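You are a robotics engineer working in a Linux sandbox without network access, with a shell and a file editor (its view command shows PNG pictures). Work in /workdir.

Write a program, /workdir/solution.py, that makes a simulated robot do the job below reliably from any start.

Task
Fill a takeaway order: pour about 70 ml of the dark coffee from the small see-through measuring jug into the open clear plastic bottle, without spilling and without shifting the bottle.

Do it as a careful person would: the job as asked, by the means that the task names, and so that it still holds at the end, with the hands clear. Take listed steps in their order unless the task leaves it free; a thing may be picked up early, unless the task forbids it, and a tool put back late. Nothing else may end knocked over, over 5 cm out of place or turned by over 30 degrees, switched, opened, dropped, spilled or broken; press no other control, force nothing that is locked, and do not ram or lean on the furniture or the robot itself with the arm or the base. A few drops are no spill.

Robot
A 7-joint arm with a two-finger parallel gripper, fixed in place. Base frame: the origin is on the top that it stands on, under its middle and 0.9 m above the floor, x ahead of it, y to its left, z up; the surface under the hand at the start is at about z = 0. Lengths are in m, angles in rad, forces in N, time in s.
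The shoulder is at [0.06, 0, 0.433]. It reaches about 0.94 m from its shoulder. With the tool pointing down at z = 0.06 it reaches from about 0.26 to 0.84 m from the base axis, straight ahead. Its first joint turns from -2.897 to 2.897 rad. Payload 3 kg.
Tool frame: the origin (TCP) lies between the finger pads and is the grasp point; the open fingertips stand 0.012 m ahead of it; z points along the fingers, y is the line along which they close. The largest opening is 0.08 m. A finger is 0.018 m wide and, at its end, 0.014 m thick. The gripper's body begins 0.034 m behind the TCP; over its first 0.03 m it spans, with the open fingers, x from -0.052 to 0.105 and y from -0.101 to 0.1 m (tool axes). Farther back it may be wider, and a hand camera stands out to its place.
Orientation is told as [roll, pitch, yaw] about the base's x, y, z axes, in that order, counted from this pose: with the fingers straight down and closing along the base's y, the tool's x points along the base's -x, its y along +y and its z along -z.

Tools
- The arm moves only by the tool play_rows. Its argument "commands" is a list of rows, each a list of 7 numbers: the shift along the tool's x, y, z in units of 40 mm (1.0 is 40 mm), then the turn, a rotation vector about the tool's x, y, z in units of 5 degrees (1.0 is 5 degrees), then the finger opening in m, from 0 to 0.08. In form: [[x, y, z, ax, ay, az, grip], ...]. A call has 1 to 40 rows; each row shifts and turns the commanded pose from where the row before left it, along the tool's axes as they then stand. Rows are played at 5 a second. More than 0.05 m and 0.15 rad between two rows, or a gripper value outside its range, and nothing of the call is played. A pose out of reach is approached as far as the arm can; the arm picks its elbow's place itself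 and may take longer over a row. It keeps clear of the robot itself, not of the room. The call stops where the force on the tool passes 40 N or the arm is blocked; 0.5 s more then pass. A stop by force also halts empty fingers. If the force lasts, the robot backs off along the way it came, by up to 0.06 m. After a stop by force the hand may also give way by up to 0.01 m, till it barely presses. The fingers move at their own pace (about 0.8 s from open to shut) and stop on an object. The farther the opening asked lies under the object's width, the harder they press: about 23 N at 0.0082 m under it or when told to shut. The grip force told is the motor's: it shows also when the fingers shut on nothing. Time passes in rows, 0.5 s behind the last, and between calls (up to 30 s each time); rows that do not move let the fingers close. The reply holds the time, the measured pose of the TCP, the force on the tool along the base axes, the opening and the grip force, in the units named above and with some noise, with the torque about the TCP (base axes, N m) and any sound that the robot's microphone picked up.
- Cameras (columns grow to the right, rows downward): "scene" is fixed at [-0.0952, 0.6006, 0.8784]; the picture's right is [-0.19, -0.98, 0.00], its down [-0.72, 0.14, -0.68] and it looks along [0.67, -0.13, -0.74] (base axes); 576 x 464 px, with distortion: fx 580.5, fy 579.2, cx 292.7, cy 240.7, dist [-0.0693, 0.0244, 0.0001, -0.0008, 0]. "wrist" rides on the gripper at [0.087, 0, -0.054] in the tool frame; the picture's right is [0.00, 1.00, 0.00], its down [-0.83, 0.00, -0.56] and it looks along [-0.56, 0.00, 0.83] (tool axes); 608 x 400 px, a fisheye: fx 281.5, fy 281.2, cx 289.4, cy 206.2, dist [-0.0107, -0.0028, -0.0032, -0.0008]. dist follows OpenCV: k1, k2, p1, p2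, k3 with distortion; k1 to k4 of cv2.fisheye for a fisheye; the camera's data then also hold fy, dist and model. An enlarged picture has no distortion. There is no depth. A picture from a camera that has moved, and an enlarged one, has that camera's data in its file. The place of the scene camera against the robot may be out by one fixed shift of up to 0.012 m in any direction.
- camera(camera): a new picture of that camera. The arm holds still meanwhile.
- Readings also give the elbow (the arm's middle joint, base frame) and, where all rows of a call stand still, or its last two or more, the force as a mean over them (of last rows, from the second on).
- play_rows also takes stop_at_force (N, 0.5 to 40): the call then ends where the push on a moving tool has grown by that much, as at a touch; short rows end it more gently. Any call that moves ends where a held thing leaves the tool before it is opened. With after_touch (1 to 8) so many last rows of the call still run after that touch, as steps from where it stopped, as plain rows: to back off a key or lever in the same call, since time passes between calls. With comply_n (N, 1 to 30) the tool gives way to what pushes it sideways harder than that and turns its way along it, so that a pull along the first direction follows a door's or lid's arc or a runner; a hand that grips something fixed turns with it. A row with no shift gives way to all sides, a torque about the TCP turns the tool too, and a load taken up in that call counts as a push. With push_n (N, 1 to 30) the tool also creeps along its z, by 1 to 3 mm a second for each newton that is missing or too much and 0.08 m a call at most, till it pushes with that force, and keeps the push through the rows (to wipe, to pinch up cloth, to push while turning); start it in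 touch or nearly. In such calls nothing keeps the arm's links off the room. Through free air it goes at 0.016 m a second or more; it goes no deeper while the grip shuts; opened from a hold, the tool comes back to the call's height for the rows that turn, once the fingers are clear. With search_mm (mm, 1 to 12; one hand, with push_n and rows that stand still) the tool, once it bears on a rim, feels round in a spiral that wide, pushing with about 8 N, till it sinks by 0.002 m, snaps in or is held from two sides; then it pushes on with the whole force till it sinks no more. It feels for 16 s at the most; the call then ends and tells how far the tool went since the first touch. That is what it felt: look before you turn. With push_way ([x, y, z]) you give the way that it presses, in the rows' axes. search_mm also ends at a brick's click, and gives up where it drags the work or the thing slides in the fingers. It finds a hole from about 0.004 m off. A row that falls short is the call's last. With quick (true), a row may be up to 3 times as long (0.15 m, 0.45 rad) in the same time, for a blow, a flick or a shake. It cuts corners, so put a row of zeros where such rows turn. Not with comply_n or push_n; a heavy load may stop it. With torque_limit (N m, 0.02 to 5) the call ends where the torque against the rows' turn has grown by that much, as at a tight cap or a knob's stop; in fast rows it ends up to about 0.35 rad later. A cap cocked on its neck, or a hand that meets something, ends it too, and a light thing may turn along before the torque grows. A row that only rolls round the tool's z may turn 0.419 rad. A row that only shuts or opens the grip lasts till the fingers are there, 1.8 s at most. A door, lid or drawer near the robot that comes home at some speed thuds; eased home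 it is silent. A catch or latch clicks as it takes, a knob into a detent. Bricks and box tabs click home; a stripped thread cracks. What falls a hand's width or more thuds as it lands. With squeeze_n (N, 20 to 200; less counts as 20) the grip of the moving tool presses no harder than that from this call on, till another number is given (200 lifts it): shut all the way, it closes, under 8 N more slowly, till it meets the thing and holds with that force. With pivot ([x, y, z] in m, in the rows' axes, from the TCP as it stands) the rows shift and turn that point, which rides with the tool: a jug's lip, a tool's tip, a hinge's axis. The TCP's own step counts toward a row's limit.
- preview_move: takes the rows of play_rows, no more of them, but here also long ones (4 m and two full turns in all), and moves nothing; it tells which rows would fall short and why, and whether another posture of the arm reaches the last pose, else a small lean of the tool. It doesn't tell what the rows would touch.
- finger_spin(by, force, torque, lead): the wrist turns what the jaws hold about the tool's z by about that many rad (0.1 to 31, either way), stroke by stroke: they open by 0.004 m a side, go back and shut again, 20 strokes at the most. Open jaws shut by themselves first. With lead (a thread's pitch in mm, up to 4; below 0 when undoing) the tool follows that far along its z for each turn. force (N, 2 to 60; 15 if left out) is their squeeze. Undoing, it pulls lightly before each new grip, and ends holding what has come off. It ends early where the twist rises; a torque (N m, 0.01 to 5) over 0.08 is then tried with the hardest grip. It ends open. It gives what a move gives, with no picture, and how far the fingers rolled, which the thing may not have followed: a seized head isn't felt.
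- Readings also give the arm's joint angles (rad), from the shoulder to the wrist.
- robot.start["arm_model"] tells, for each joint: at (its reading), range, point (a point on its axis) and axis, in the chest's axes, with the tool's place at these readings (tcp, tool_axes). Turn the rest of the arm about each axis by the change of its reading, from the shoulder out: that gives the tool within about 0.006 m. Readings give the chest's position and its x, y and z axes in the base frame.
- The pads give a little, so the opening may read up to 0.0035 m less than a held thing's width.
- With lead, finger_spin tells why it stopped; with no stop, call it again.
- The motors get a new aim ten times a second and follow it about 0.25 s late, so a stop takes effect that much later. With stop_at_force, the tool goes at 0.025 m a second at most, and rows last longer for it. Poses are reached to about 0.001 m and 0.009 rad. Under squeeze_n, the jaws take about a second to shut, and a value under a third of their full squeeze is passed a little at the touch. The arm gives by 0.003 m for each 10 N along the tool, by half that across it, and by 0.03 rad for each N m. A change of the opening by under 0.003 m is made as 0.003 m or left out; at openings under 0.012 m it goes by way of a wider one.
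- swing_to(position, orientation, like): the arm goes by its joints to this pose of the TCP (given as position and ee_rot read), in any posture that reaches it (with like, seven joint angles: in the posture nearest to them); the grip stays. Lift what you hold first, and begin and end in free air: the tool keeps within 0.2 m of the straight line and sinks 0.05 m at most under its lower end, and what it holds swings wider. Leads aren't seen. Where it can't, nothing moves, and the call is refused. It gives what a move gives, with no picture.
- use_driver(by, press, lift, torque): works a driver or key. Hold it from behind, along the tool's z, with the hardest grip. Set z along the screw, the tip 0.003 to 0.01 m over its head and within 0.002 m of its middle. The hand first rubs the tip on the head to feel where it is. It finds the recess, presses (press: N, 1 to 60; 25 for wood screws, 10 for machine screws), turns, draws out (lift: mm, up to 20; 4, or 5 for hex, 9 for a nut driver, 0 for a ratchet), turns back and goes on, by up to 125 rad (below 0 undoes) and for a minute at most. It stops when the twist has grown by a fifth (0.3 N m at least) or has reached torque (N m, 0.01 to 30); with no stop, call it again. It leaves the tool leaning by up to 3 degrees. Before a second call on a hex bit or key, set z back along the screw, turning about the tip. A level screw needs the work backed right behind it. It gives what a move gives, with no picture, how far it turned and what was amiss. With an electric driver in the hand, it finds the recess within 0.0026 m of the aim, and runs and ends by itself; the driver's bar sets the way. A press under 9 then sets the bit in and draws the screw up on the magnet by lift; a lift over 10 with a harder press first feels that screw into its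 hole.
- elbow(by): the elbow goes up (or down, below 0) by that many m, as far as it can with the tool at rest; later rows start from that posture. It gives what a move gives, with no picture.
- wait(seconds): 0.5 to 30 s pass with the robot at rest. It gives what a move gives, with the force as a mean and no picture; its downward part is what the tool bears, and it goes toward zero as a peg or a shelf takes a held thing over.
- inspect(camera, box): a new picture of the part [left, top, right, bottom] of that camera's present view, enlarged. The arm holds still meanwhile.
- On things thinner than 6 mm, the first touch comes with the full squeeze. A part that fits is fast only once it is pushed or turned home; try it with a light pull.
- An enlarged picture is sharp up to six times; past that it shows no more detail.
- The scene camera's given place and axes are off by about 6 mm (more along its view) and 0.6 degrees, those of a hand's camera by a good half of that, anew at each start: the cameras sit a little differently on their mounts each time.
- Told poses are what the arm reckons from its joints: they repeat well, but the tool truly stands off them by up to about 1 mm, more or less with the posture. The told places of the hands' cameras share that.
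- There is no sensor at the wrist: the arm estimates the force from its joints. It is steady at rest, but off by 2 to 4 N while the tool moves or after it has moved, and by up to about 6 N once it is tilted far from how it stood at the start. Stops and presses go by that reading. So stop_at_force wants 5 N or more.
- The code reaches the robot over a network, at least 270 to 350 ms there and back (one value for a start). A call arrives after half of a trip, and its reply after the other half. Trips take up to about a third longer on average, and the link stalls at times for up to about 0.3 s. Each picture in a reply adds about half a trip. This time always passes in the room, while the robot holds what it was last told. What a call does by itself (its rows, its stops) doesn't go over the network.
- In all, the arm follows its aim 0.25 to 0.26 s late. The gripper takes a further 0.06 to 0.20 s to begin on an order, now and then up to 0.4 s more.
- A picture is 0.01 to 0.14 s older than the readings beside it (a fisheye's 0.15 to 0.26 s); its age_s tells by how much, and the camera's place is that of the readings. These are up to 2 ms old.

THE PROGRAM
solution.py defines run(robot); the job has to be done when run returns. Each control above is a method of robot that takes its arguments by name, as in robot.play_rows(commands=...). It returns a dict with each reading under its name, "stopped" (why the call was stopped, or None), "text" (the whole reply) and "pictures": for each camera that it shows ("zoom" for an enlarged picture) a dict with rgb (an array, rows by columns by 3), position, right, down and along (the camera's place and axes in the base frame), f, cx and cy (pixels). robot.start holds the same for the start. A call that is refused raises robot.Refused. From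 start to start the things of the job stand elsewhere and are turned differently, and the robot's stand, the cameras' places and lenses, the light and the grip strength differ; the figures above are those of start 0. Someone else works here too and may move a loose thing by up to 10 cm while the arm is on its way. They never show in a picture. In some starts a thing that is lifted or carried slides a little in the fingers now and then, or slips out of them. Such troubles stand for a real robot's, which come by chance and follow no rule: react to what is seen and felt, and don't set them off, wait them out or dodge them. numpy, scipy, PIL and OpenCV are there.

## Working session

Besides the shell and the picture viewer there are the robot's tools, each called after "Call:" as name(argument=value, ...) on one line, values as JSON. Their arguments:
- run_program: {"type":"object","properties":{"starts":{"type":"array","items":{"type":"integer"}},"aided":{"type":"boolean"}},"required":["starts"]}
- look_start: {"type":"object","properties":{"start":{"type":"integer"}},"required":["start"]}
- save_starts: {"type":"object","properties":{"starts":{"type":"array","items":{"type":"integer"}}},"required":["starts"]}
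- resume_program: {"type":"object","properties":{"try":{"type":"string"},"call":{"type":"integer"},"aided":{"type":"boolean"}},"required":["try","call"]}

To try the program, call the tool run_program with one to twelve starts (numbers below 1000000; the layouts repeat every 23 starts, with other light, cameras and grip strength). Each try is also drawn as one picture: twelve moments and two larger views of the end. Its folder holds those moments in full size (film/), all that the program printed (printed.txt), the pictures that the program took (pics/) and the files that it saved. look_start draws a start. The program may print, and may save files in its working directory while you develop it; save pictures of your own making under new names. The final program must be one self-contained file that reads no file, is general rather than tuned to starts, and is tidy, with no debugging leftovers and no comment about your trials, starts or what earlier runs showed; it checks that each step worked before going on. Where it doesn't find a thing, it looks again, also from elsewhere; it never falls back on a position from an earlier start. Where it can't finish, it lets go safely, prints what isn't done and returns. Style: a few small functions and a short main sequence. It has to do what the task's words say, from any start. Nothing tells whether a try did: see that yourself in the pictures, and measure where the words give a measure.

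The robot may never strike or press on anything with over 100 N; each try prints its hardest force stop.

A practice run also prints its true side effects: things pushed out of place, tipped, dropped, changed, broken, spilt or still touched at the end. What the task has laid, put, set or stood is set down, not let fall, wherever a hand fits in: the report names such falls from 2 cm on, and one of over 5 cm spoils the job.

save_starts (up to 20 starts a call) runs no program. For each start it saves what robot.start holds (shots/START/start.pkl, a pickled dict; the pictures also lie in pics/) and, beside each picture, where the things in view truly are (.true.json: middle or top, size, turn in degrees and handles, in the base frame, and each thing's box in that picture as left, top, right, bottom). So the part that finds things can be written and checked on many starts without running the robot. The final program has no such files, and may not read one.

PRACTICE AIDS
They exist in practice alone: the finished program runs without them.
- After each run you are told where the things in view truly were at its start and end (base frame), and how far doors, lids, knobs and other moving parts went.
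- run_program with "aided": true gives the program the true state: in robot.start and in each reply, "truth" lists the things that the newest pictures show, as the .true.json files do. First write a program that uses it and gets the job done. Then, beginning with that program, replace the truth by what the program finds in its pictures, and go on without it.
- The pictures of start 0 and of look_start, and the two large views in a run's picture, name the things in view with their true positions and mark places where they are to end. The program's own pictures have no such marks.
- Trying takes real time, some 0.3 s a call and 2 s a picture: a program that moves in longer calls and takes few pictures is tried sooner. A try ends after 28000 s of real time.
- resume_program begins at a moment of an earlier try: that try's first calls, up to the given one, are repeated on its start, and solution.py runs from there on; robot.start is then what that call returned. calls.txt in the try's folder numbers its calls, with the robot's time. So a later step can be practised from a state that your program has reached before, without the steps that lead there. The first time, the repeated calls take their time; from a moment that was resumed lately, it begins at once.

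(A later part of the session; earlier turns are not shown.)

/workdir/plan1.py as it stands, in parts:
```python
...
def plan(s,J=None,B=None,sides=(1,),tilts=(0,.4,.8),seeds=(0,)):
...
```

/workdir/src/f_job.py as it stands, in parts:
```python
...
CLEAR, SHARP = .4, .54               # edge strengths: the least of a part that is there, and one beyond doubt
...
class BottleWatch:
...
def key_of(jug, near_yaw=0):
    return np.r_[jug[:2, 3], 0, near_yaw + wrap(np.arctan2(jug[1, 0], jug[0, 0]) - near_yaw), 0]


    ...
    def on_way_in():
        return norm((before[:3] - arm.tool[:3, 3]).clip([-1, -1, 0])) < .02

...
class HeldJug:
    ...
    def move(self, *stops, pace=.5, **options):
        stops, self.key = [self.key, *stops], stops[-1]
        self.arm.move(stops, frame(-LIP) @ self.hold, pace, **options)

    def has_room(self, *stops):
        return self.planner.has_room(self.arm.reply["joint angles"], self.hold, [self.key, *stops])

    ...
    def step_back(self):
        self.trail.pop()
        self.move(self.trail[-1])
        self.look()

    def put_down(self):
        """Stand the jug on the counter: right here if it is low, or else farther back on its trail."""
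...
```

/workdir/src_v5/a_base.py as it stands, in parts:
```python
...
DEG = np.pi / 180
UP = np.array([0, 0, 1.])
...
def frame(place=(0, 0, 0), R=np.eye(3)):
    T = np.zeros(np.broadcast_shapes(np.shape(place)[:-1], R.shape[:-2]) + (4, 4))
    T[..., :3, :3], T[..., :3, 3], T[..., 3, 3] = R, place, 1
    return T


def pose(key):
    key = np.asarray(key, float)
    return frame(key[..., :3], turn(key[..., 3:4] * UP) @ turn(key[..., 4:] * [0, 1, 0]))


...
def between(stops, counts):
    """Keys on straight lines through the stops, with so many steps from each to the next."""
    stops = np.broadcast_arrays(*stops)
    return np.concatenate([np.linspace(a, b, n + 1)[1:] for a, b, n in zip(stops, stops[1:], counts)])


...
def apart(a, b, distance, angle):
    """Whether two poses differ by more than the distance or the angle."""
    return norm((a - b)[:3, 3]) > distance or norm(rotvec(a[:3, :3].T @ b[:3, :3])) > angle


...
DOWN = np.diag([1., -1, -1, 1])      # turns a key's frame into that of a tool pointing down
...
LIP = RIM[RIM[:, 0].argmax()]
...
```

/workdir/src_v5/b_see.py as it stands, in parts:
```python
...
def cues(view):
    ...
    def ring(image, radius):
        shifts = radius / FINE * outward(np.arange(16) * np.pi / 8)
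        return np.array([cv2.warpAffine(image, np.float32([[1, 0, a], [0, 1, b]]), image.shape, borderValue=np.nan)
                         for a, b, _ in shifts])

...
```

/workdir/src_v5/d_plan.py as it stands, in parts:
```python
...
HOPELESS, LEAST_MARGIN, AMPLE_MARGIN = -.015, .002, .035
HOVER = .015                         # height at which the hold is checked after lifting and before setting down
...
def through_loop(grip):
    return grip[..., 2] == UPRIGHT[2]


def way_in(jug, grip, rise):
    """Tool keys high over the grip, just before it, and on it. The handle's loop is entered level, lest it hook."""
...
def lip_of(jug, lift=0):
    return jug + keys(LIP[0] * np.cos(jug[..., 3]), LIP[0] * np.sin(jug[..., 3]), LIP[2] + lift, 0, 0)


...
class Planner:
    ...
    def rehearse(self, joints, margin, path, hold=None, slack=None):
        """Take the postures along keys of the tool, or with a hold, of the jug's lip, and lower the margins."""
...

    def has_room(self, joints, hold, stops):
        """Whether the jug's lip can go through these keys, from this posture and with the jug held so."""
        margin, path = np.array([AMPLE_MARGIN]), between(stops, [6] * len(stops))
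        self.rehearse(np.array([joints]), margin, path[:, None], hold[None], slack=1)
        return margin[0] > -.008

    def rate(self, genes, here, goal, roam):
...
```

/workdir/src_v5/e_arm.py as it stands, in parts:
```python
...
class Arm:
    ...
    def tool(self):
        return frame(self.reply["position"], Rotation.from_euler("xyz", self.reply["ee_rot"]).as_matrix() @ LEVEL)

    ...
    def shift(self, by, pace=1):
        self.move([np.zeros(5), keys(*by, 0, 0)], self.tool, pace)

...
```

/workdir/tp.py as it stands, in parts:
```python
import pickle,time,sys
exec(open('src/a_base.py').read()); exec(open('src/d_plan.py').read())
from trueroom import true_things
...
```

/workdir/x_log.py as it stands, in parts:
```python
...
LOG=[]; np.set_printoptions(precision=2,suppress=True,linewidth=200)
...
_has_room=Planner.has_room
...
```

```bash
cd /workdir; cat src/f_*.py src/g_*.py; cat x_log.py x_guard.py
```

```text
# ---------------------------------------------------------------- looking around

STRIDE = 18 * DEG
CLEAR, SHARP = .4, .54               # edge strengths: the least of a part that is there, and one beyond doubt


def get_ready(arm):
    """Go to a perch. An arm that lies round the far side of the mast is straightened up and goes over the top."""
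    perch = perched(min(bearing(arm.tool[:3, 3]), 80 * DEG))
    try:
        arm.swing(perch)
    except Trouble:
        with suppress(Trouble):
            for posture in (arm.reply["joint angles"], perch):
                arm.swing(np.r_[posture[:3], .8, posture[4:]], 3)
            arm.swing(perch, 3)


def sweep(arm):
    """Look from perch after perch, farther afield if need be; gives the views and both rough places."""
    camera = arm.scene_view
    watched = camera.place - camera.axes[2] * camera.place[2] / camera.axes[2, 2]
    angle = (bearing(watched) + bearing(arm.tool[:3, 3])) / 2
    views, all_cues, tried = [], [], set()
    for spread in (2, 2, 4):
        middle = round(angle / STRIDE)
        for step in sorted(set(range(middle - spread, middle + spread + 1)) - tried):
            tried.add(step)
            with suppress(Trouble):
                arm.swing(perched(step * STRIDE))
                arm.fingers(OPEN)
                views.append(arm.look())
                all_cues.append(cues(views[-1]))
        if views:
            places, likeness = likeliest(all_cues)
            if min(likeness / [.65, .33]) > 1:
                angle = np.mean([bearing(place) for place in places])
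                if round(angle / STRIDE) == middle:
                    break
    if not views or min(likeness / [.65, .33]) < .8:
        raise Trouble("jug and bottle are not both to be found")
    return views, places


class BottleWatch:
    """Checks with the fixed camera, whenever the arm is not in its way, that the bottle stays where it was."""

    def __init__(self, arm, bottle, angle):
        self.arm, self.bottle, self.strength = arm, bottle, 0
        for posture in map(perched, angle + STRIDE * np.array([0, -1, 1, -2, 2, -3])):
            if self.in_sight(posture):
                with suppress(Trouble):
                    arm.swing(posture)
                    self.mark, self.strength = self.sight(bottle + .01 * keys(*np.mgrid[-3:4, -3:4].reshape(2, -1), 0))
                    break

    def in_sight(self, joints, hold=np.eye(4)):
        return self.arm.chain.clear_of_sight(np.array([joints]), hold, self.arm.scene_view.place, self.bottle) > .015

    def sight(self, guesses):
        """Where this camera sees the bottle, near one of the guesses, and how clearly."""
        sights = [(self.arm.zoom(self.bottle + NECK.mean(0), .07, "scene"), "neck")]
        fits = [refit(Scene(np.eye(4), place, np.zeros(6)), sights, (.006, .002), bottle=.03) for place in guesses]
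        seen, (strength,) = max(fits, key=lambda fit: fit[1][0])
        return seen.bottle, strength

    def check(self, hold):
        if self.strength > CLEAR and self.in_sight(self.arm.reply["joint angles"], hold):
            place, strength = self.sight([self.mark])
            if strength < .55 * self.strength or norm(place - self.mark) > .003:
                raise Trouble("the bottle is not where it was")


def survey(arm):
    """Find and measure jug, coffee and bottle; gives them, the wide views and a watch on the bottle."""
    views, places = sweep(arm)
    middle = np.mean([bearing(place) for place in places])
    watch = BottleWatch(arm, places[1], middle)
    arm.swing(perched(middle))
    zooms = [[arm.zoom(place + .09 * UP, .1)] for place in places]
    for place, enlarged in zip(places, zooms):
        angle, reach = bearing(place), np.clip(norm(place - SHOULDER) - .1, .5, .66)
        over = pose([*(SHOULDER + reach * outward(angle) + .5 * UP), angle, -28 * DEG]) @ DOWN
        arm.swing(arm.chain.follow(np.array([[angle, 0, 0, 2.1, 0, .6, -np.pi]]), over, 10)[0])
        views.append(arm.look())
        enlarged.append(arm.zoom(place + .09 * UP, .1))
    arm.swing(perched(bearing(places[0])))
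    scene, strengths = measure(*places, *zooms)
    if min(strengths[[0, 2, 4, 5]]) < CLEAR:
        raise Trouble("jug and bottle are not both clear to see")
    return scene, views, watch


# ---------------------------------------------------------------- handling the jug

ORDER, NEAR_ENOUGH = 70, 6           # ml
UNSEEN_TILTED, UNSEEN_RUNNING = 5, 13        # ml that hug the wall below the coffee's outline
IN_HAND = .02, .01, .004, .001       # reaches of a fit to the held jug


def key_of(jug, near_yaw=0):
    return np.r_[jug[:2, 3], 0, near_yaw + wrap(np.arctan2(jug[1, 0], jug[0, 0]) - near_yaw), 0]


def still_standing(scene, view, parts=("rim", "handle", "coffee"), jug=(.004, .004, 0, 0, 0, .08), about=np.eye(4)):
    """The scene with the jug's place on the counter brought up to date; it must be near where it was."""
    sights = [(view, part) for part in parts]
    scene, strengths = refit(scene, sights, (.008, .002, .001), jug=jug, level=.002, mount=.3, about=about)
    if strengths[0] < CLEAR:
        raise Trouble("the jug is not where it was")
    return scene


def take(arm, scene, plan):
    """Close the fingers on the jug, looking again on the way in."""
    top, before, _ = way_in(plan.origin, plan.grip, plan.rise)
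    above = before + keys(0, 0, .05, 0, 0)
    for leg in ([top, above], [above, before]):
        arm.move(leg)
        scene = still_standing(scene, arm.look())
    arm.move([before, way_in(key_of(scene.jug, plan.origin[3]), plan.grip, plan.rise)[2]], pace=.4)
    arm.fingers(0)
    if not arm.holding:
        raise Trouble("the jug is not between the fingers")
    pinch = pose([*plan.grip[:4], 0])
    scene.jug[:2, 3] += (arm.tool - scene.jug @ pinch)[:2, 3]
    roll = .04 if plan.grip[3] else 0       # the jug's wall and the handle's upright slope
    return still_standing(scene, arm.look(), ("rim", "coffee"), (.003, 0, 0, roll, 0, .05), about=pinch)


def withdraw(arm, place, plan):
    """Open the fingers, back off the jug and go up: by the way in if that is near, or else straight."""
    def on_way_in():
        return norm((before[:3] - arm.tool[:3, 3]).clip([-1, -1, 0])) < .02

    top, before, on = way_in(place, plan.grip, plan.rise)
    arm.fingers(AJAR)
    if not on_way_in():
        if through_loop(plan.grip):         # a jug that has sunk in the fingers would stay hooked on
            arm.shift(np.clip(on[2] - arm.tool[2, 3], -.03, 0) * UP, pace=.3)
        arm.shift((arm.tool @ inv(pose(on) @ DOWN))[:3, :3] @ (before - on)[:3], pace=.5)
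    if on_way_in():
        arm.move([np.r_[top[:2], arm.tool[2, 3], top[3:]], top])
    else:
        arm.shift(max(.33 - arm.tool[2, 3], 0) * UP)
    arm.swing(perched(bearing(arm.tool[:3, 3])), 3)


def find_slipped(scene, sights, tool):
    """The best fit of a jug that may have sunk, tipped and turned in the fingers."""
    fits, pinch, play = [], tool[:3, 3], (.01, .002, .01, .12, .12, .12)
    for drop, tip, twist in qmc.scale(qmc.Halton(3, scramble=False).random(16), [0, 0, -.4], [.025, .55, .4]):
        R = turn(tip * scene.jug[:3, 1]) @ turn(twist * scene.jug[:3, 2])
        jug = frame(pinch - R @ pinch - drop * UP, R) @ scene.jug
        fits.append(refit(scene.with_jug(jug), sights, IN_HAND, play, .003, about=inv(jug) @ tool))
    return max(fits, key=lambda fit: fit[1] @ [1, .2])


class HeldJug:
    """The jug in the hand. It is led by keys of its lip, and each look tells anew how it sits in the fingers."""

    def __init__(self, arm, planner, watch, scene, place):
        self.arm, self.planner, self.watch, self.scene = arm, planner, watch, scene
        self.hold = self.first_hold = inv(scene.jug) @ arm.tool
        self.key, self.trail, self.seen = lip_of(place), [], True

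    def move(self, *stops, pace=.5, **options):
        stops, self.key = [self.key, *stops], stops[-1]
        self.arm.move(stops, frame(-LIP) @ self.hold, pace, **options)

    def has_room(self, *stops):
        return self.planner.has_room(self.arm.reply["joint angles"], self.hold, [self.key, *stops])

    def look(self):
        """See how the jug sits in the fingers; gives how much it holds."""
        if not self.arm.holding:
            raise Trouble("the jug has left the fingers")
        view, tool = self.arm.look(), self.arm.tool
        expected, sights = self.scene.with_jug(tool @ inv(self.hold)), [(view, "rim"), (view, "coffee")]
        if self.key[4] < 50 * DEG:
            scene, (rim, _) = refit(expected, sights, IN_HAND, (.01, .0005, .01, .03, .12, .03), .008, about=self.hold)
            if rim < SHARP or apart(scene.jug, expected.jug, .007, 4 * DEG):
                slipped, (other, _) = find_slipped(expected, sights, tool)
                scene, rim = (slipped, other) if other > rim + .02 else (scene, rim)
        else:                               # running coffee is not level, and says nothing about the jug's pose
            seen, (rim,) = refit(expected, sights[:1], IN_HAND[1:], (.002, .0005, .002, .01, .05, .01), about=self.hold)
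            slid = apart(seen.jug @ frame(LIP), expected.jug @ frame(LIP), .002, 1.5 * DEG)
            scene, _ = refit(expected.with_jug(seen.jug) if slid else expected, sights[1:], IN_HAND, level=.008)
        self.seen = rim > (CLEAR + SHARP) / 2
        self.scene = scene if self.seen else expected
        self.hold = inv(self.scene.jug) @ tool
        if not self.seen or apart(self.hold, self.first_hold, .007, 8 * DEG):
            raise Trouble("the jug has slipped in the fingers")
        return self.scene.ml

    def carry(self, way):
        for key in way:
            if not self.has_room(key):
                raise Trouble("there is no room to go on, as the jug now sits in the fingers")
            self.trail.append(key)
            self.move(key)
            self.look()
            self.watch.check(self.hold)

    def step_back(self):
        self.trail.pop()
        self.move(self.trail[-1])
        self.look()

    def put_down(self):
        """Stand the jug on the counter: right here if it is low, or else farther back on its trail."""
        while self.arm.holding:
            stand = lip_of(key_of(self.scene.jug, self.key[3]), 0 if self.seen else HOVER)
            if self.key[2] < LIP[2] + .04 and self.has_room(stand):
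                self.key = lip_of(key_of(self.scene.jug, self.key[3]))
                with suppress(Trouble):
                    self.move(stand, stop_at_force=10)
                return
            if len(self.trail) < 2 or self.scene.jug[2, 3] < .01:
                return
            with suppress(Trouble):
                self.step_back()


def pour(jug, keep):
    """Tilt in small steps till keep ml are left in the jug; tilt back, measure, and top up if short."""
    def way_to(tilt):
        return pouring(jug.scene.bottle, jug.key[3], np.linspace(jug.key[4], tilt, 9)[1:])

    rest, steepest = jug.key[4], jug.planner.steepest
    if not jug.has_room(*way_to(steepest)):
        raise Trouble("there is no room to pour, as the jug now sits in the fingers")
    try:
        for _ in range(3):
            jug.move(*way_to(45 * DEG), pace=.7)
            if (left := jug.look() + UNSEEN_TILTED) < keep + NEAR_ENOUGH:
                return
            jug.watch.check(jug.hold)
            jug.move(*way_to(brim_tilt(left) + DEG), pace=.4)
            while (excess := jug.look() + UNSEEN_RUNNING - keep) > 2 and jug.key[4] < steepest:
                jug.move(*way_to(jug.key[4] + np.clip(excess / 20, .7, 1.3) * DEG), pace=.15)
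    finally:
        jug.move(*way_to(rest), pace=.7)


def check_reach(arm, plan, bottle, steepest):
    lips = between(plan.carry, [2, 7, 7, 3])
    if plan.goal is None:
        lips = np.r_[lips, pouring(bottle, lips[-1, 3], np.linspace(lips[-1, 4], steepest, 9)[1:])]
    path = np.r_[pose(way_in(plan.origin, plan.grip, plan.rise)), pose(lips) @ frame(-LIP) @ pose(plan.grip)]
    if not arm.can_follow(path @ DOWN):
        raise Trouble("the planned way is out of reach")


def carry_out(arm, planner, watch, scene, plan, keep):
    """Take the jug and pour or move it. Whatever goes wrong, it is stood down again and the hand goes clear."""
    place = plan.origin
    arm.fingers(AJAR)
    arm.swing(plan.posture, 3)
    try:
        check_reach(arm, plan, scene.bottle, planner.steepest)
        scene = take(arm, scene, plan)
        place = key_of(scene.jug, place[3])
        jug = HeldJug(arm, planner, watch, scene, place)
        try:
            jug.carry([lip_of(place, HOVER), *plan.carry[1:]])
            if plan.goal is None:
                pour(jug, keep)
                while len(jug.trail) > 1:
                    jug.step_back()
            else:
                place = plan.goal
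        finally:
            jug.put_down()
    finally:
        withdraw(arm, place, plan)


# ---------------------------------------------------------------- the job

def same_place(a, b):
    return norm((a - b)[:2]) < .025 and abs(wrap(a[3] - b[3])) < 15 * DEG


def run(robot):
    arm = Arm(robot)
    planner = Planner(arm.chain, arm.scene_view.place)
    keep = home = None
    undone = "the coffee is not poured"
    get_ready(arm)
    for _ in range(12):
        try:
            scene, views, watch = survey(arm)
            here = key_of(scene.jug)
            keep = scene.ml - ORDER if keep is None else keep
            home = home if arm.has_held else here
            poured = scene.ml - keep < NEAR_ENOUGH + 3
            if poured and same_place(here, home):
                print(f"Poured about {ORDER + keep - scene.ml:.0f} ml; the jug is back in its place.")
                return
            undone = "the jug is not back in its place" if poured else f"{scene.ml - keep:.0f} ml are not poured"
            planner.brief(Room(scene, views), scene, home, keep)
            plan = planner.best(here, home) if poured else planner.towards_pouring(here)
            if plan.margin < LEAST_MARGIN:
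                raise Trouble("there is no safe way to handle the jug")
            carry_out(arm, planner, watch, scene, plan, keep)
        except (Trouble, ValueError) as trouble:
            print(f"Looking again, since {trouble}.")
    print(f"Not done: {undone}.")


# ======== experiment logging
import pickle
LOG=[]; np.set_printoptions(precision=2,suppress=True,linewidth=200)
class Spy:
    def __init__(s,robot): s._r=robot; s.truth={}; s.n=0; s.t=0
    def __getattr__(s,name):
        a=getattr(s._r,name)
        if name in('start','Refused'): return a
        def f(**k):
            r=a(**k); s.n+=1; s.t=r.get('time_s',s.t)
            for t in r.get('truth') or []: s.truth[t['name']]=t
            LOG.append(('call',name,{k:v for k,v in r.items() if k!='pictures'}))
            return r
        return f
_refit=refit
def refit(scene,sights,reaches,*a,**k):
    out,q=_refit(scene,sights,reaches,*a,**k); LOG.append(('fit',[p for _,p in sights],dict(out.__dict__),q,out.ml,sights[0][0].tool)); refit.q=q
    return out,q
_carry_out=carry_out
def carry_out(arm,planner,watch,scene,plan,keep):
    LOG.append(('plan',dict(plan.__dict__))); print('t%.0f'%arm.robot.t,'pour' if plan.goal is None else 'move','rim'*int(plan.grip[0]>-.05),(plan.grip[3:]/DEG).round(),'s%.0f m%.0f'%(1000*plan.score,1000*plan.margin),'ml %.0f'%scene.ml)
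    _carry_out(arm,planner,watch,scene,plan,keep)
_find_slipped=find_slipped
def find_slipped(scene,sights,tool):
    n=len(LOG); out,q=_find_slipped(scene,sights,tool); del LOG[n:]; LOG.append(('fit',['rim','coffee'],dict(out.__dict__),q,out.ml,tool)); return out,q
_look=HeldJug.look
def look(self):
    try: return _look(self)
    finally: LOG.append(('held',self.key.copy(),self.hold.copy(),self.scene.ml,self.arm.robot.t))
HeldJug.look=look
_has_room=Planner.has_room
def has_room(self,joints,hold,stops):
    margin, path = np.array([AMPLE_MARGIN]), between(stops, [6] * len(stops))
    self.rehearse(np.array([joints]), margin, path[:, None], hold[None], slack=1); LOG.append(('way',margin[0]))
    return _has_room(self,joints,hold,stops)
Planner.has_room=has_room
_likeliest=likeliest
def likeliest(c):
    r=_likeliest(c); LOG.append(('like',*r)); return r
_Room=Room
def Room(scene,views):
    r=_Room(scene,views); LOG.append(('room',dict(scene.__dict__),r.corner,r.height)); return r
_run=run
def run(robot):
    LOG.append(('start',{k:v for k,v in robot.start.items() if k!='pictures'}))
    try: _run(Spy(robot))
    finally: pickle.dump(LOG,open('log.pkl','wb'))
class Done(Exception): pass
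_survey=survey
def survey(arm):
    survey.n=getattr(survey,'n',0)+1
    if survey.n>9: raise Done
    try: return _survey(arm)
    except Trouble as t:
        print(t,getattr(refit,'q',0))
        if arm.has_held: raise Done
        raise
_run2=run
def run(robot):
    try: _run2(robot)
    except Done: pass
```

```bash
cd /workdir; ls runs | tail -30; cat runs/044_start1016/printed.txt; cat showlog.py; OMP_NUM_THREADS=1 python showlog.py runs/044_start1016 | head -150
```

```text
036_start230
037_start230
038_start231
038_start232
038_start235
039_start238
039_start239
039_start241
039_start242
039_start245
039_start251
040_start1006
040_start1007
040_start1008
040_start1009
040_start1010
040_start1011
040_start1012
040_start1013
040_start1014
040_start1015
040_start1016
040_start1017
041_start1014
042_start1014
044_start10
044_start1010
044_start1012
044_start1016
044_start20
t40 pour  [  0. -23.] s18 m35 ml 102
Looking again, since the arm fell short of its goal.
t150 move rim [-53.  -7.] s17 m35 ml 105
t267 pour  [  0. -41.] s18 m35 ml 105
t422 move  [  0. -43.] s21 m35 ml 34
Poured about 72 ml; the jug is back in its place.
from lib import *
np.set_printoptions(precision=1,suppress=True,linewidth=200)
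def show(d,calls=False,upto=1e9):
    L=pickle.load(open(d+'/log.pkl','rb')); n=0; truth={}; hold0=None; q=None; last=None
    for e in L:
        if e[0]=='call':
            n+=1; r=e[2]
            if n>upto: break
            for t in r.get('truth') or []: truth[t['name']]=t
            if 'position' in r: last=r
            if calls and hold0 is not None and 'position' in r: print('     #%d %s t%.1f p%s F%s w%.4f ff%.0f %s'%(n,e[1],r['time_s'],(np.array(r['position'])*1000).round(),np.array(r['force']),r['grip_width'],r['finger_force'],r['stopped'] or ''))
        elif e[0]=='plan': hold0=pose(e[1]['grip'])@DOWN; print('\nPLAN',e[1]['grip'][3:]/DEG,'goal',e[1]['goal'],'lift %.2f'%(e[1]['carry'][1,2]-.121))
        elif e[0]=='way': print('     way m%.0f'%(1000*e[1]),end='')
        elif e[0]=='fit':
            q=np.r_[q[0],e[3]] if e[1]==['coffee'] else e[3]; sc=Scene(**e[2])
            if e[1]==['neck'] and hold0 is not None and e[3][0]>.45 and calls: print('     neck q%.2f'%q[0],sc.bottle[:2]*1000,end='')
        elif e[0]=='held':
            E=inv(e[2])@hold0; j=truth.get('measuring jug',{})
            print('\n#%d t%.1f tilt %.1f/%.1f/%s ml %.1f q%.2f %.2f'%(n,e[4],e[1][4]/DEG,np.arccos(sc.jug[2,2].clip(-1,1))/DEG,j.get('tilt'),e[3],*np.r_[q,0][:2]),E[:3,3]*1000,rotvec(E[:3,:3])/DEG,'w%.1f'%(last['grip_width']*1000),'dJ',((apply(sc.jug,np.array([[-.016,0,.061]]))[0]-j['centre'])*1000).round() if j else '',end='')
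if __name__=='__main__': show(sys.argv[1],len(sys.argv)>2,int(sys.argv[2]) if len(sys.argv)>2 else 1e9)

PLAN [  0. -23.] goal None lift 0.02
     way m35
#39 t72.3 tilt 0.0/0.1/0 ml 100.6 q0.63 0.93 [-0.2  0.  -0.2] [-0.3 -0.1  0.5] w9.8 dJ [-1.  1. -0.]     way m35
#41 t74.3 tilt 0.0/0.4/0 ml 100.7 q0.63 0.93 [0.4 0.  0.3] [-0.3 -0.   0.7] w9.8 dJ [-1.  0.  0.]     way m35
#43 t77.7 tilt 1.3/1.6/2 ml 98.7 q0.63 0.93 [ 0.3  0.  -0.2] [-0.2 -0.   0.6] w9.8 dJ [-1.  1. -0.]     way m35
#45 t81.1 tilt 2.3/1.9/2 ml 100.1 q0.60 0.93 [-0.2  0.   0.4] [-0.2  0.2  0.7] w9.8 dJ [-1.  1. -1.]     way m35
#47 t84.3 tilt 5.7/5.7/6 ml 100.9 q0.59 0.93 [-0.1 -0.   0.4] [-0.3 -0.1  0.2] w9.8 dJ [-1.  1. -1.]     way m35
#49 t90.3 tilt 45.0/45.1/45 ml 99.9 q0.54 0.93 [ 0.5 -0.   1. ] [-0.3 -0.1  0.4] w9.8 dJ [-1.  1. -0.]
#51 t98.5 tilt 65.6/65.7/66 ml 99.9 q0.45 0.88 [ 0.5 -0.   1. ] [-0.3 -0.1  0.4] w9.8 dJ [-2.  2. -1.]
#54 t109.0 tilt 2.3/2.8/3 ml 101.1 q0.60 0.93 [-0.1  0.   0.9] [-0.2 -0.4  0.7] w9.8 dJ [-1.  0. -0.]     way m3
PLAN [-52.6  -7. ] goal [ 0.4  0.7  0.  -0.   0. ] lift 0.02
     way m35
#93 t197.3 tilt 0.0/2.8/3 ml 113.2 q0.60 0.48 [0.2 0.4 0.9] [-4.5  0.7  2.2] w4.3 dJ [ 1. -1. -2.]     way m35
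#95 t199.8 tilt 0.0/0.3/0 ml 112.8 q0.59 0.49 [0.1 0.4 2.2] [-4.6  0.9  2.1] w4.3 dJ [ 2. -1. -3.]     way m35
#97 t204.3 tilt 0.0/0.7/1 ml 111.9 q0.54 0.55 [-2.4 -0.8  0.8] [-5.2  0.7  5.2] w4.3 dJ [ 3.  1. -2.]     way m34
#99 t211.9 tilt 0.0/0.8/1 ml 104.2 q0.59 0.59 [-1.3 -0.6  0.2] [-5.1  0.2  5.4] w4.3 dJ [2. 2. 0.]     way m33
#101 t213.9 tilt 0.0/0.2/1 ml 104.1 q0.59 0.59 [-1.5 -0.7 -1. ] [-5.   0.1  6.1] w4.3 dJ [3. 3. 1.]     way m29
PLAN [  0.  -41.4] goal None lift 0.02
     way m35
#147 t298.1 tilt 0.0/0.2/0 ml 100.9 q0.70 0.93 [-0.1 -0.  -0.2] [-0.   0.4 -0.1] w9.8 dJ [-1.  0. -0.]     way m35
#149 t300.1 tilt 0.0/0.5/0 ml 100.3 q0.69 0.93 [-0.5 -0.   0.2] [-0.2  0.4 -0. ] w9.8 dJ [-2.  0. -1.]     way m35
#151 t302.9 tilt 0.3/0.5/0 ml 98.6 q0.68 0.93 [-0.4 -0.1  0.3] [-0.1  0.2  0.2] w9.8 dJ [-2.  0. -0.]     way m35
#153 t305.9 tilt 0.0/0.6/1 ml 100.3 q0.68 0.93 [-0.1 -0.1 -0.1] [-0.   0.4 -0.1] w9.8 dJ [-1. -0. -0.]     way m35
#156 t309.4 tilt 0.0/0.3/0 ml 101.2 q0.67 0.93 [-0.3 -0.1  0.3] [-0.2  0.5  0. ] w9.8 dJ [-1.  0. -1.]     way m34
#158 t315.8 tilt 45.0/44.7/45 ml 98.8 q0.56 0.93 [-0.2 -0.1  0.7] [0.1 0.7 0.2] w9.8 dJ [-2.  0. -1.]
#160 t321.5 tilt 65.7/66.0/66 ml 89.6 q0.53 0.88 [-0.2 -0.1  0.7] [0.1 0.7 0.2] w9.8 dJ [-2.  1.  0.]
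#162 t324.0 tilt 67.0/68.1/67 ml 79.9 q0.55 0.84 [ 0.9 -0.  -1.2] [-0.1 -0.9  0.1] w9.8 dJ [-1.  0.  2.]
#164 t326.6 tilt 68.3/68.5/67 ml 78.4 q0.54 0.86 [ 0.9 -0.  -1.2] [-0.1 -0.9  0.1] w9.8 dJ [-2. -0.  2.]
#166 t329.1 tilt 69.6/69.9/69 ml 80.3 q0.55 0.83 [ 0.9 -0.  -1.2] [-0.1 -0.9  0.1] w9.8 dJ [-1.  0.  2.]
#168 t331.6 tilt 70.9/70.8/70 ml 70.0 q0.55 0.68 [ 0.9 -0.  -1.2] [-0.1 -0.9  0.1] w9.8 dJ [-2.  1.  2.]
#170 t334.1 tilt 72.2/72.1/71 ml 64.0 q0.54 0.80 [ 0.9 -0.  -1.2] [-0.1 -0.9  0.1] w9.6 dJ [-1.  0.  2.]
#172 t336.7 tilt 73.5/73.5/72 ml 57.1 q0.54 0.76 [ 0.9 -0.  -1.2] [-0.1 -0.9  0.1] w9.6 dJ [-1.  0.  2.]
#174 t339.3 tilt 74.8/74.8/74 ml 42.8 q0.55 0.71 [ 0.9 -0.  -1.2] [-0.1 -0.9  0.1] w9.6 dJ [-2.  1.  2.]
#176 t341.6 tilt 76.0/75.6/74 ml 37.1 q0.55 0.85 [ 0.9 -0.  -1.2] [-0.1 -0.9  0.1] w9.6 dJ [-1. -0.  2.]
#178 t343.9 tilt 76.9/77.0/76 ml 27.5 q0.55 0.80 [ 0.9 -0.  -1.2] [-0.1 -0.9  0.1] w9.4 dJ [-1.  0.  2.]
#180 t346.1 tilt 77.6/77.8/77 ml 25.0 q0.55 0.82 [ 0.9 -0.  -1.2] [-0.1 -0.9  0.1] w9.4 dJ [-1. -0.  2.]
#182 t348.2 tilt 78.3/78.4/77 ml 21.3 q0.54 0.80 [ 0.9 -0.  -1.2] [-0.1 -0.9  0.1] w9.4 dJ [-1.  0.  2.]
#184 t350.3 tilt 79.0/79.1/78 ml 19.1 q0.54 0.70 [ 0.9 -0.  -1.2] [-0.1 -0.9  0.1] w9.4 dJ [-1.  0.  2.]
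#186 t355.7 tilt 45.0/44.8/44 ml 27.4 q0.58 0.92 [ 0.4  0.  -0.5] [-0.2 -0.4  0.6] w9.4 dJ [-2.  0.  1.]
#189 t364.7 tilt 0.0/0.7/1 ml 26.2 q0.68 0.93 [-0.  -0.1 -0.4] [-0.1  0.3  0. ] w9.4 dJ [-1. -0. -0.]
#191 t367.7 tilt 0.3/0.9/1 ml 27.7 q0.69 0.93 [ 0.1 -0.   0.2] [-0.2  0.3  0.4] w9.4 dJ [-2. -1. -1.]
#193 t370.6 tilt 0.0/0.2/0 ml 27.0 q0.70 0.93 [-0.2 -0.   0. ] [0.  0.2 0.1] w9.4 dJ [-1.  0. -0.]
#195 t372.6 tilt 0.0/0.5/1 ml 27.8 q0.70 0.93 [-0.2  0.  -0.3] [-0.3  0.2  0.4] w9.4 dJ [-1.  0. -0.]     way m35
PLAN [  0.  -43.2] goal [ 0.2  0.6  0.  -0.8  0. ] lift 0.02
     way m35
#239 t456.2 tilt 0.0/0.1/0 ml 27.6 q0.70 0.93 [ 0.1 -0.   0. ] [0.3 0.4 0. ] w9.4 dJ [-2.  1. -0.]     way m35
#241 t458.2 tilt 0.0/0.3/0 ml 28.1 q0.70 0.93 [ 0.3  0.  -0.1] [0.1 0.4 0.2] w9.4 dJ [-2.  0.  0.]     way m35
#243 t462.6 tilt 0.0/0.1/0 ml 27.4 q0.69 0.93 [-0.1  0.   0.2] [-0.   0.4  0.3] w9.4 dJ [-1.  1. -0.]     way m35
#245 t467.2 tilt 0.0/0.0/0 ml 25.9 q0.67 0.93 [-0.2  0.  -0.5] [0.1 0.2 0.1] w9.4 dJ [-2.  2.  0.]     way m35
#248 t469.6 tilt 0.0/0.1/0 ml 26.4 q0.67 0.93 [ 0.1  0.1 -0.1] [0.1 0.3 0.1] w9.4 dJ [-2.  1.  0.]     way m35
```

```bash
cd /workdir; cat runs/044_start1016/calls.txt | cut -c1-220 | sed -n 1,110p
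```

```text
1 2.8 s swing_to
2 5.8 s swing_to
3 6.1 s camera
4 8.2 s swing_to
5 8.4 s camera
6 11.3 s swing_to
7 11.6 s camera
8 13.6 s swing_to
9 13.9 s camera
10 16.1 s swing_to
11 16.4 s camera
12 19.4 s swing_to
13 19.7 s camera
14 23.3 s swing_to
15 23.6 s inspect
16 25.5 s swing_to
17 25.8 s inspect
18 26.2 s inspect
19 31.6 s swing_to
20 31.9 s camera
21 32.3 s inspect
22 34.1 s swing_to
23 34.4 s camera
24 34.9 s inspect
25 40.2 s swing_to
26 56.1 s play_rows
27 57.6 s swing_to
28 59.2 s swing_to
29 61.4 s swing_to
30 61.7 s preview_move
31 63.7 s play_rows
32 64.0 s camera
33 65.9 s play_rows
34 66.2 s camera
35 68.6 s play_rows
36 70.1 s play_rows
37 70.4 s camera
38 72.3 s play_rows
39 72.6 s camera
40 74.3 s play_rows
41 74.6 s camera
42 77.7 s play_rows
43 78.0 s camera
44 81.1 s play_rows
45 81.4 s camera
46 84.3 s play_rows
47 84.6 s camera
48 90.3 s play_rows
49 90.6 s camera
50 98.5 s play_rows
51 98.8 s camera
52 106.4 s play_rows
53 109.0 s play_rows
54 109.3 s camera
55 111.8 s play_rows
56 113.4 s play_rows
57 115.0 s play_rows
58 117.1 s swing_to
59 118.6 s swing_to
60 120.2 s swing_to
61 122.9 s swing_to
62 125.0 s play_rows
63 125.3 s camera
64 127.4 s swing_to
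65 127.7 s camera
66 129.8 s swing_to
67 130.1 s camera
68 133.2 s swing_to
69 133.5 s inspect
70 136.0 s swing_to
71 136.3 s inspect
72 136.7 s inspect
73 142.0 s swing_to
74 142.4 s camera
75 142.8 s inspect
76 144.4 s swing_to
77 144.7 s camera
78 145.1 s inspect
79 150.5 s swing_to
80 180.8 s play_rows
81 182.3 s swing_to
82 183.8 s swing_to
83 185.3 s swing_to
84 185.6 s preview_move
85 188.3 s play_rows
86 188.6 s camera
87 190.5 s play_rows
88 190.8 s camera
89 193.1 s play_rows
90 194.9 s play_rows
91 195.2 s camera
92 197.3 s play_rows
93 197.6 s camera
94 199.8 s play_rows
95 200.1 s camera
96 204.3 s play_rows
97 204.6 s camera
98 211.9 s play_rows
99 212.2 s camera
100 213.9 s play_rows
101 214.2 s camera
102 216.2 s play_rows
103 218.0 s play_rows
104 219.8 s play_rows
105 223.5 s play_rows
106 224.9 s swing_to
107 226.3 s swing_to
108 227.8 s swing_to
109 230.7 s swing_to
110 232.7 s play_rows
```

```bash
cd /workdir; python - <<'E'
import re
def sub(path,a,b):
    s=open(path).read(); assert s.count(a)==1,(path,a,s.count(a)); open(path,'w').write(s.replace(a,b))
sub('src/d_plan.py','''    def has_room(self, joints, hold, stops):
        """Whether the jug's lip can go through these keys, from this posture and with the jug held so."""
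        margin, path = np.array([AMPLE_MARGIN]), between(stops, [6] * len(stops))
        self.rehearse(np.array([joints]), margin, path[:, None], hold[None], slack=1)
        return margin[0] > -.008
''','''    def has_room(self, joints, hold, stops, then):
        """Whether the jug, held so, can go from this posture through keys of its lip, and then the hand on alone."""
        joints, margin, path = np.array([joints]), np.array([AMPLE_MARGIN]), between(stops, [6] * len(stops))
        self.rehearse(joints, margin, path[:, None], hold[None], slack=1)
        self.rehearse(joints, margin, [path[-1:] + shift for shift in then], hold[None])
        return margin[0] > -.008
''')
sub('src/f_job.py','''    if not on_way_in():
        if through_loop(plan.grip):         # a jug that has sunk in the fingers would stay hooked on
            arm.shift(np.clip(on[2] - arm.tool[2, 3], -.03, 0) * UP, pace=.3)
        arm.shift((arm.tool @ inv(pose(on) @ DOWN))[:3, :3] @ (before - on)[:3], pace=.5)
    if on_way_in():
        arm.move([np.r_[top[:2], arm.tool[2, 3], top[3:]], top])
    else:
        arm.shift(max(.33 - arm.tool[2, 3], 0) * UP)
''','''    with suppress(Trouble):
        if not on_way_in():
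            if through_loop(plan.grip):     # a jug that has sunk in the fingers would stay hooked on
                arm.shift(np.clip(on[2] - arm.tool[2, 3], -.03, 0) * UP, pace=.3)
            arm.shift((arm.tool @ inv(pose(on) @ DOWN))[:3, :3] @ (before - on)[:3], pace=.5)
    with suppress(Trouble):
        if on_way_in():
            arm.move([np.r_[top[:2], arm.tool[2, 3], top[3:]], top])
        else:
            arm.shift(max(.33 - arm.tool[2, 3], 0) * UP)
''')
sub('src/f_job.py','''    def has_room(self, *stops):
        return self.planner.has_room(self.arm.reply["joint angles"], self.hold, [self.key, *stops])
''','''    def has_room(self, *stops, then=()):
        return self.planner.has_room(self.arm.reply["joint angles"], self.hold, [self.key, *stops], then)
''')
sub('src/f_job.py','''        self.seen = rim > (CLEAR + SHARP) / 2
''','''        self.seen = rim > ((CLEAR + SHARP) / 2 if apart(scene.jug, expected.jug, .003, 2 * DEG) else CLEAR)
''')
sub('src/f_job.py','.007, 8 * DEG):','.007, 12 * DEG):')
sub('src/f_job.py','''    def put_down(self):
        """Stand the jug on the counter: right here if it is low, or else farther back on its trail."""
        while self.arm.holding:
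            stand = lip_of(key_of(self.scene.jug, self.key[3]), 0 if self.seen else HOVER)
            if self.key[2] < LIP[2] + .04 and self.has_room(stand):
                self.key = lip_of(key_of(self.scene.jug, self.key[3]))
                with suppress(Trouble):
                    self.move(stand, stop_at_force=10)
                return
            if len(self.trail) < 2 or self.scene.jug[2, 3] < .01:
                return
            with suppress(Trouble):
                self.step_back()
''','''    def put_down(self, plan):
        """Stand the jug on the counter: right here if it is low and the hand can leave, or else back on its trail."""
        while self.arm.holding:
            place = key_of(self.scene.jug, self.key[3])
            stand, way = lip_of(place, 0 if self.seen else HOVER), way_in(place, plan.grip, plan.rise)
            suits = self.key[2] < LIP[2] + .04 and self.has_room(stand, then=between(way[::-1] - way[2], [2, 6]))
            if suits or len(self.trail) < 2:
                self.key = lip_of(place)
                with suppress(Trouble):
                    self.move(stand, stop_at_force=10)
                return
            if self.scene.jug[2, 3] < .01:
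                return
            with suppress(Trouble):
                self.step_back()
''')
sub('src/f_job.py','jug.put_down()','jug.put_down(plan)')
sub('src/g_run.py','range(12)','range(16)')
s=open('x_log.py').read()
a=s.index('def has_room(self'); b=s.index('Planner.has_room=has_room')
s=s[:a]+'''def has_room(self,joints,hold,stops,then):
    j, margin, path = np.array([joints]), np.array([AMPLE_MARGIN]), between(stops, [6] * len(stops))
    self.rehearse(j, margin, path[:, None], hold[None], slack=1); LOG.append(('way',margin[0]))
    if len(then): self.rehearse(j, margin, [path[-1:] + shift for shift in then], hold[None]); LOG.append(('way',margin[0]))
    return _has_room(self,joints,hold,stops,then)
'''+s[b:]
open('x_log.py','w').write(s)
E
sed -n '/class HeldJug/,/^def pour/p' src/f_job.py
```

```text
class HeldJug:
    """The jug in the hand. It is led by keys of its lip, and each look tells anew how it sits in the fingers."""

    def __init__(self, arm, planner, watch, scene, place):
        self.arm, self.planner, self.watch, self.scene = arm, planner, watch, scene
        self.hold = self.first_hold = inv(scene.jug) @ arm.tool
        self.key, self.trail, self.seen = lip_of(place), [], True

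    def move(self, *stops, pace=.5, **options):
        stops, self.key = [self.key, *stops], stops[-1]
        self.arm.move(stops, frame(-LIP) @ self.hold, pace, **options)

    def has_room(self, *stops, then=()):
        return self.planner.has_room(self.arm.reply["joint angles"], self.hold, [self.key, *stops], then)

    def look(self):
        """See how the jug sits in the fingers; gives how much it holds."""
        if not self.arm.holding:
            raise Trouble("the jug has left the fingers")
        view, tool = self.arm.look(), self.arm.tool
        expected, sights = self.scene.with_jug(tool @ inv(self.hold)), [(view, "rim"), (view, "coffee")]
        if self.key[4] < 50 * DEG:
            scene, (rim, _) = refit(expected, sights, IN_HAND, (.01, .0005, .01, .03, .12, .03), .008, about=self.hold)
            if rim < SHARP or apart(scene.jug, expected.jug, .007, 4 * DEG):
                slipped, (other, _) = find_slipped(expected, sights, tool)
                scene, rim = (slipped, other) if other > rim + .02 else (scene, rim)
        else:                               # running coffee is not level, and says nothing about the jug's pose
            seen, (rim,) = refit(expected, sights[:1], IN_HAND[1:], (.002, .0005, .002, .01, .05, .01), about=self.hold)
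            slid = apart(seen.jug @ frame(LIP), expected.jug @ frame(LIP), .002, 1.5 * DEG)
            scene, _ = refit(expected.with_jug(seen.jug) if slid else expected, sights[1:], IN_HAND, level=.008)
        self.seen = rim > ((CLEAR + SHARP) / 2 if apart(scene.jug, expected.jug, .003, 2 * DEG) else CLEAR)
        self.scene = scene if self.seen else expected
        self.hold = inv(self.scene.jug) @ tool
        if not self.seen or apart(self.hold, self.first_hold, .007, 12 * DEG):
            raise Trouble("the jug has slipped in the fingers")
        return self.scene.ml

    def carry(self, way):
        for key in way:
            if not self.has_room(key):
                raise Trouble("there is no room to go on, as the jug now sits in the fingers")
            self.trail.append(key)
            self.move(key)
            self.look()
            self.watch.check(self.hold)

    def step_back(self):
        self.trail.pop()
        self.move(self.trail[-1])
        self.look()

    def put_down(self, plan):
        """Stand the jug on the counter: right here if it is low and the hand can leave, or else back on its trail."""
        while self.arm.holding:
            place = key_of(self.scene.jug, self.key[3])
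            stand, way = lip_of(place, 0 if self.seen else HOVER), way_in(place, plan.grip, plan.rise)
            suits = self.key[2] < LIP[2] + .04 and self.has_room(stand, then=between(way[::-1] - way[2], [2, 6]))
            if suits or len(self.trail) < 2:
                self.key = lip_of(place)
                with suppress(Trouble):
                    self.move(stand, stop_at_force=10)
                return
            if self.scene.jug[2, 3] < .01:
                return
            with suppress(Trouble):
                self.step_back()


def pour(jug, keep):
```

```bash
cd /workdir; python - <<'E'
def sub(path,a,b):
    s=open(path).read(); assert s.count(a)==1,(path,a,s.count(a)); open(path,'w').write(s.replace(a,b))
sub('src/f_job.py','''            place = key_of(self.scene.jug, self.key[3])
            stand, way = lip_of(place, 0 if self.seen else HOVER), way_in(place, plan.grip, plan.rise)
            suits = self.key[2] < LIP[2] + .04 and self.has_room(stand, then=between(way[::-1] - way[2], [2, 6]))
            if suits or len(self.trail) < 2:
''','''            jug = self.arm.tool @ inv(self.hold)
            place = key_of(jug, self.key[3])
            stand, way = lip_of(place, 0 if self.seen else HOVER), way_in(place, plan.grip, plan.rise)
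            low = (jug @ frame(LIP))[2, 3] < LIP[2] + .04
            if len(self.trail) < 2 or low and self.has_room(stand, then=between(way[::-1] - way[2], [2, 6])):
''')
sub('src/f_job.py','''            if self.scene.jug[2, 3] < .01:
                return
''','''            if jug[2, 3] < .01:             # it has sunk onto the counter by itself
                return
''')
E
awk 'length>120' src/*.py; ./mk.sh x_log.py x_guard.py
```

```text
1090 solution.py
```

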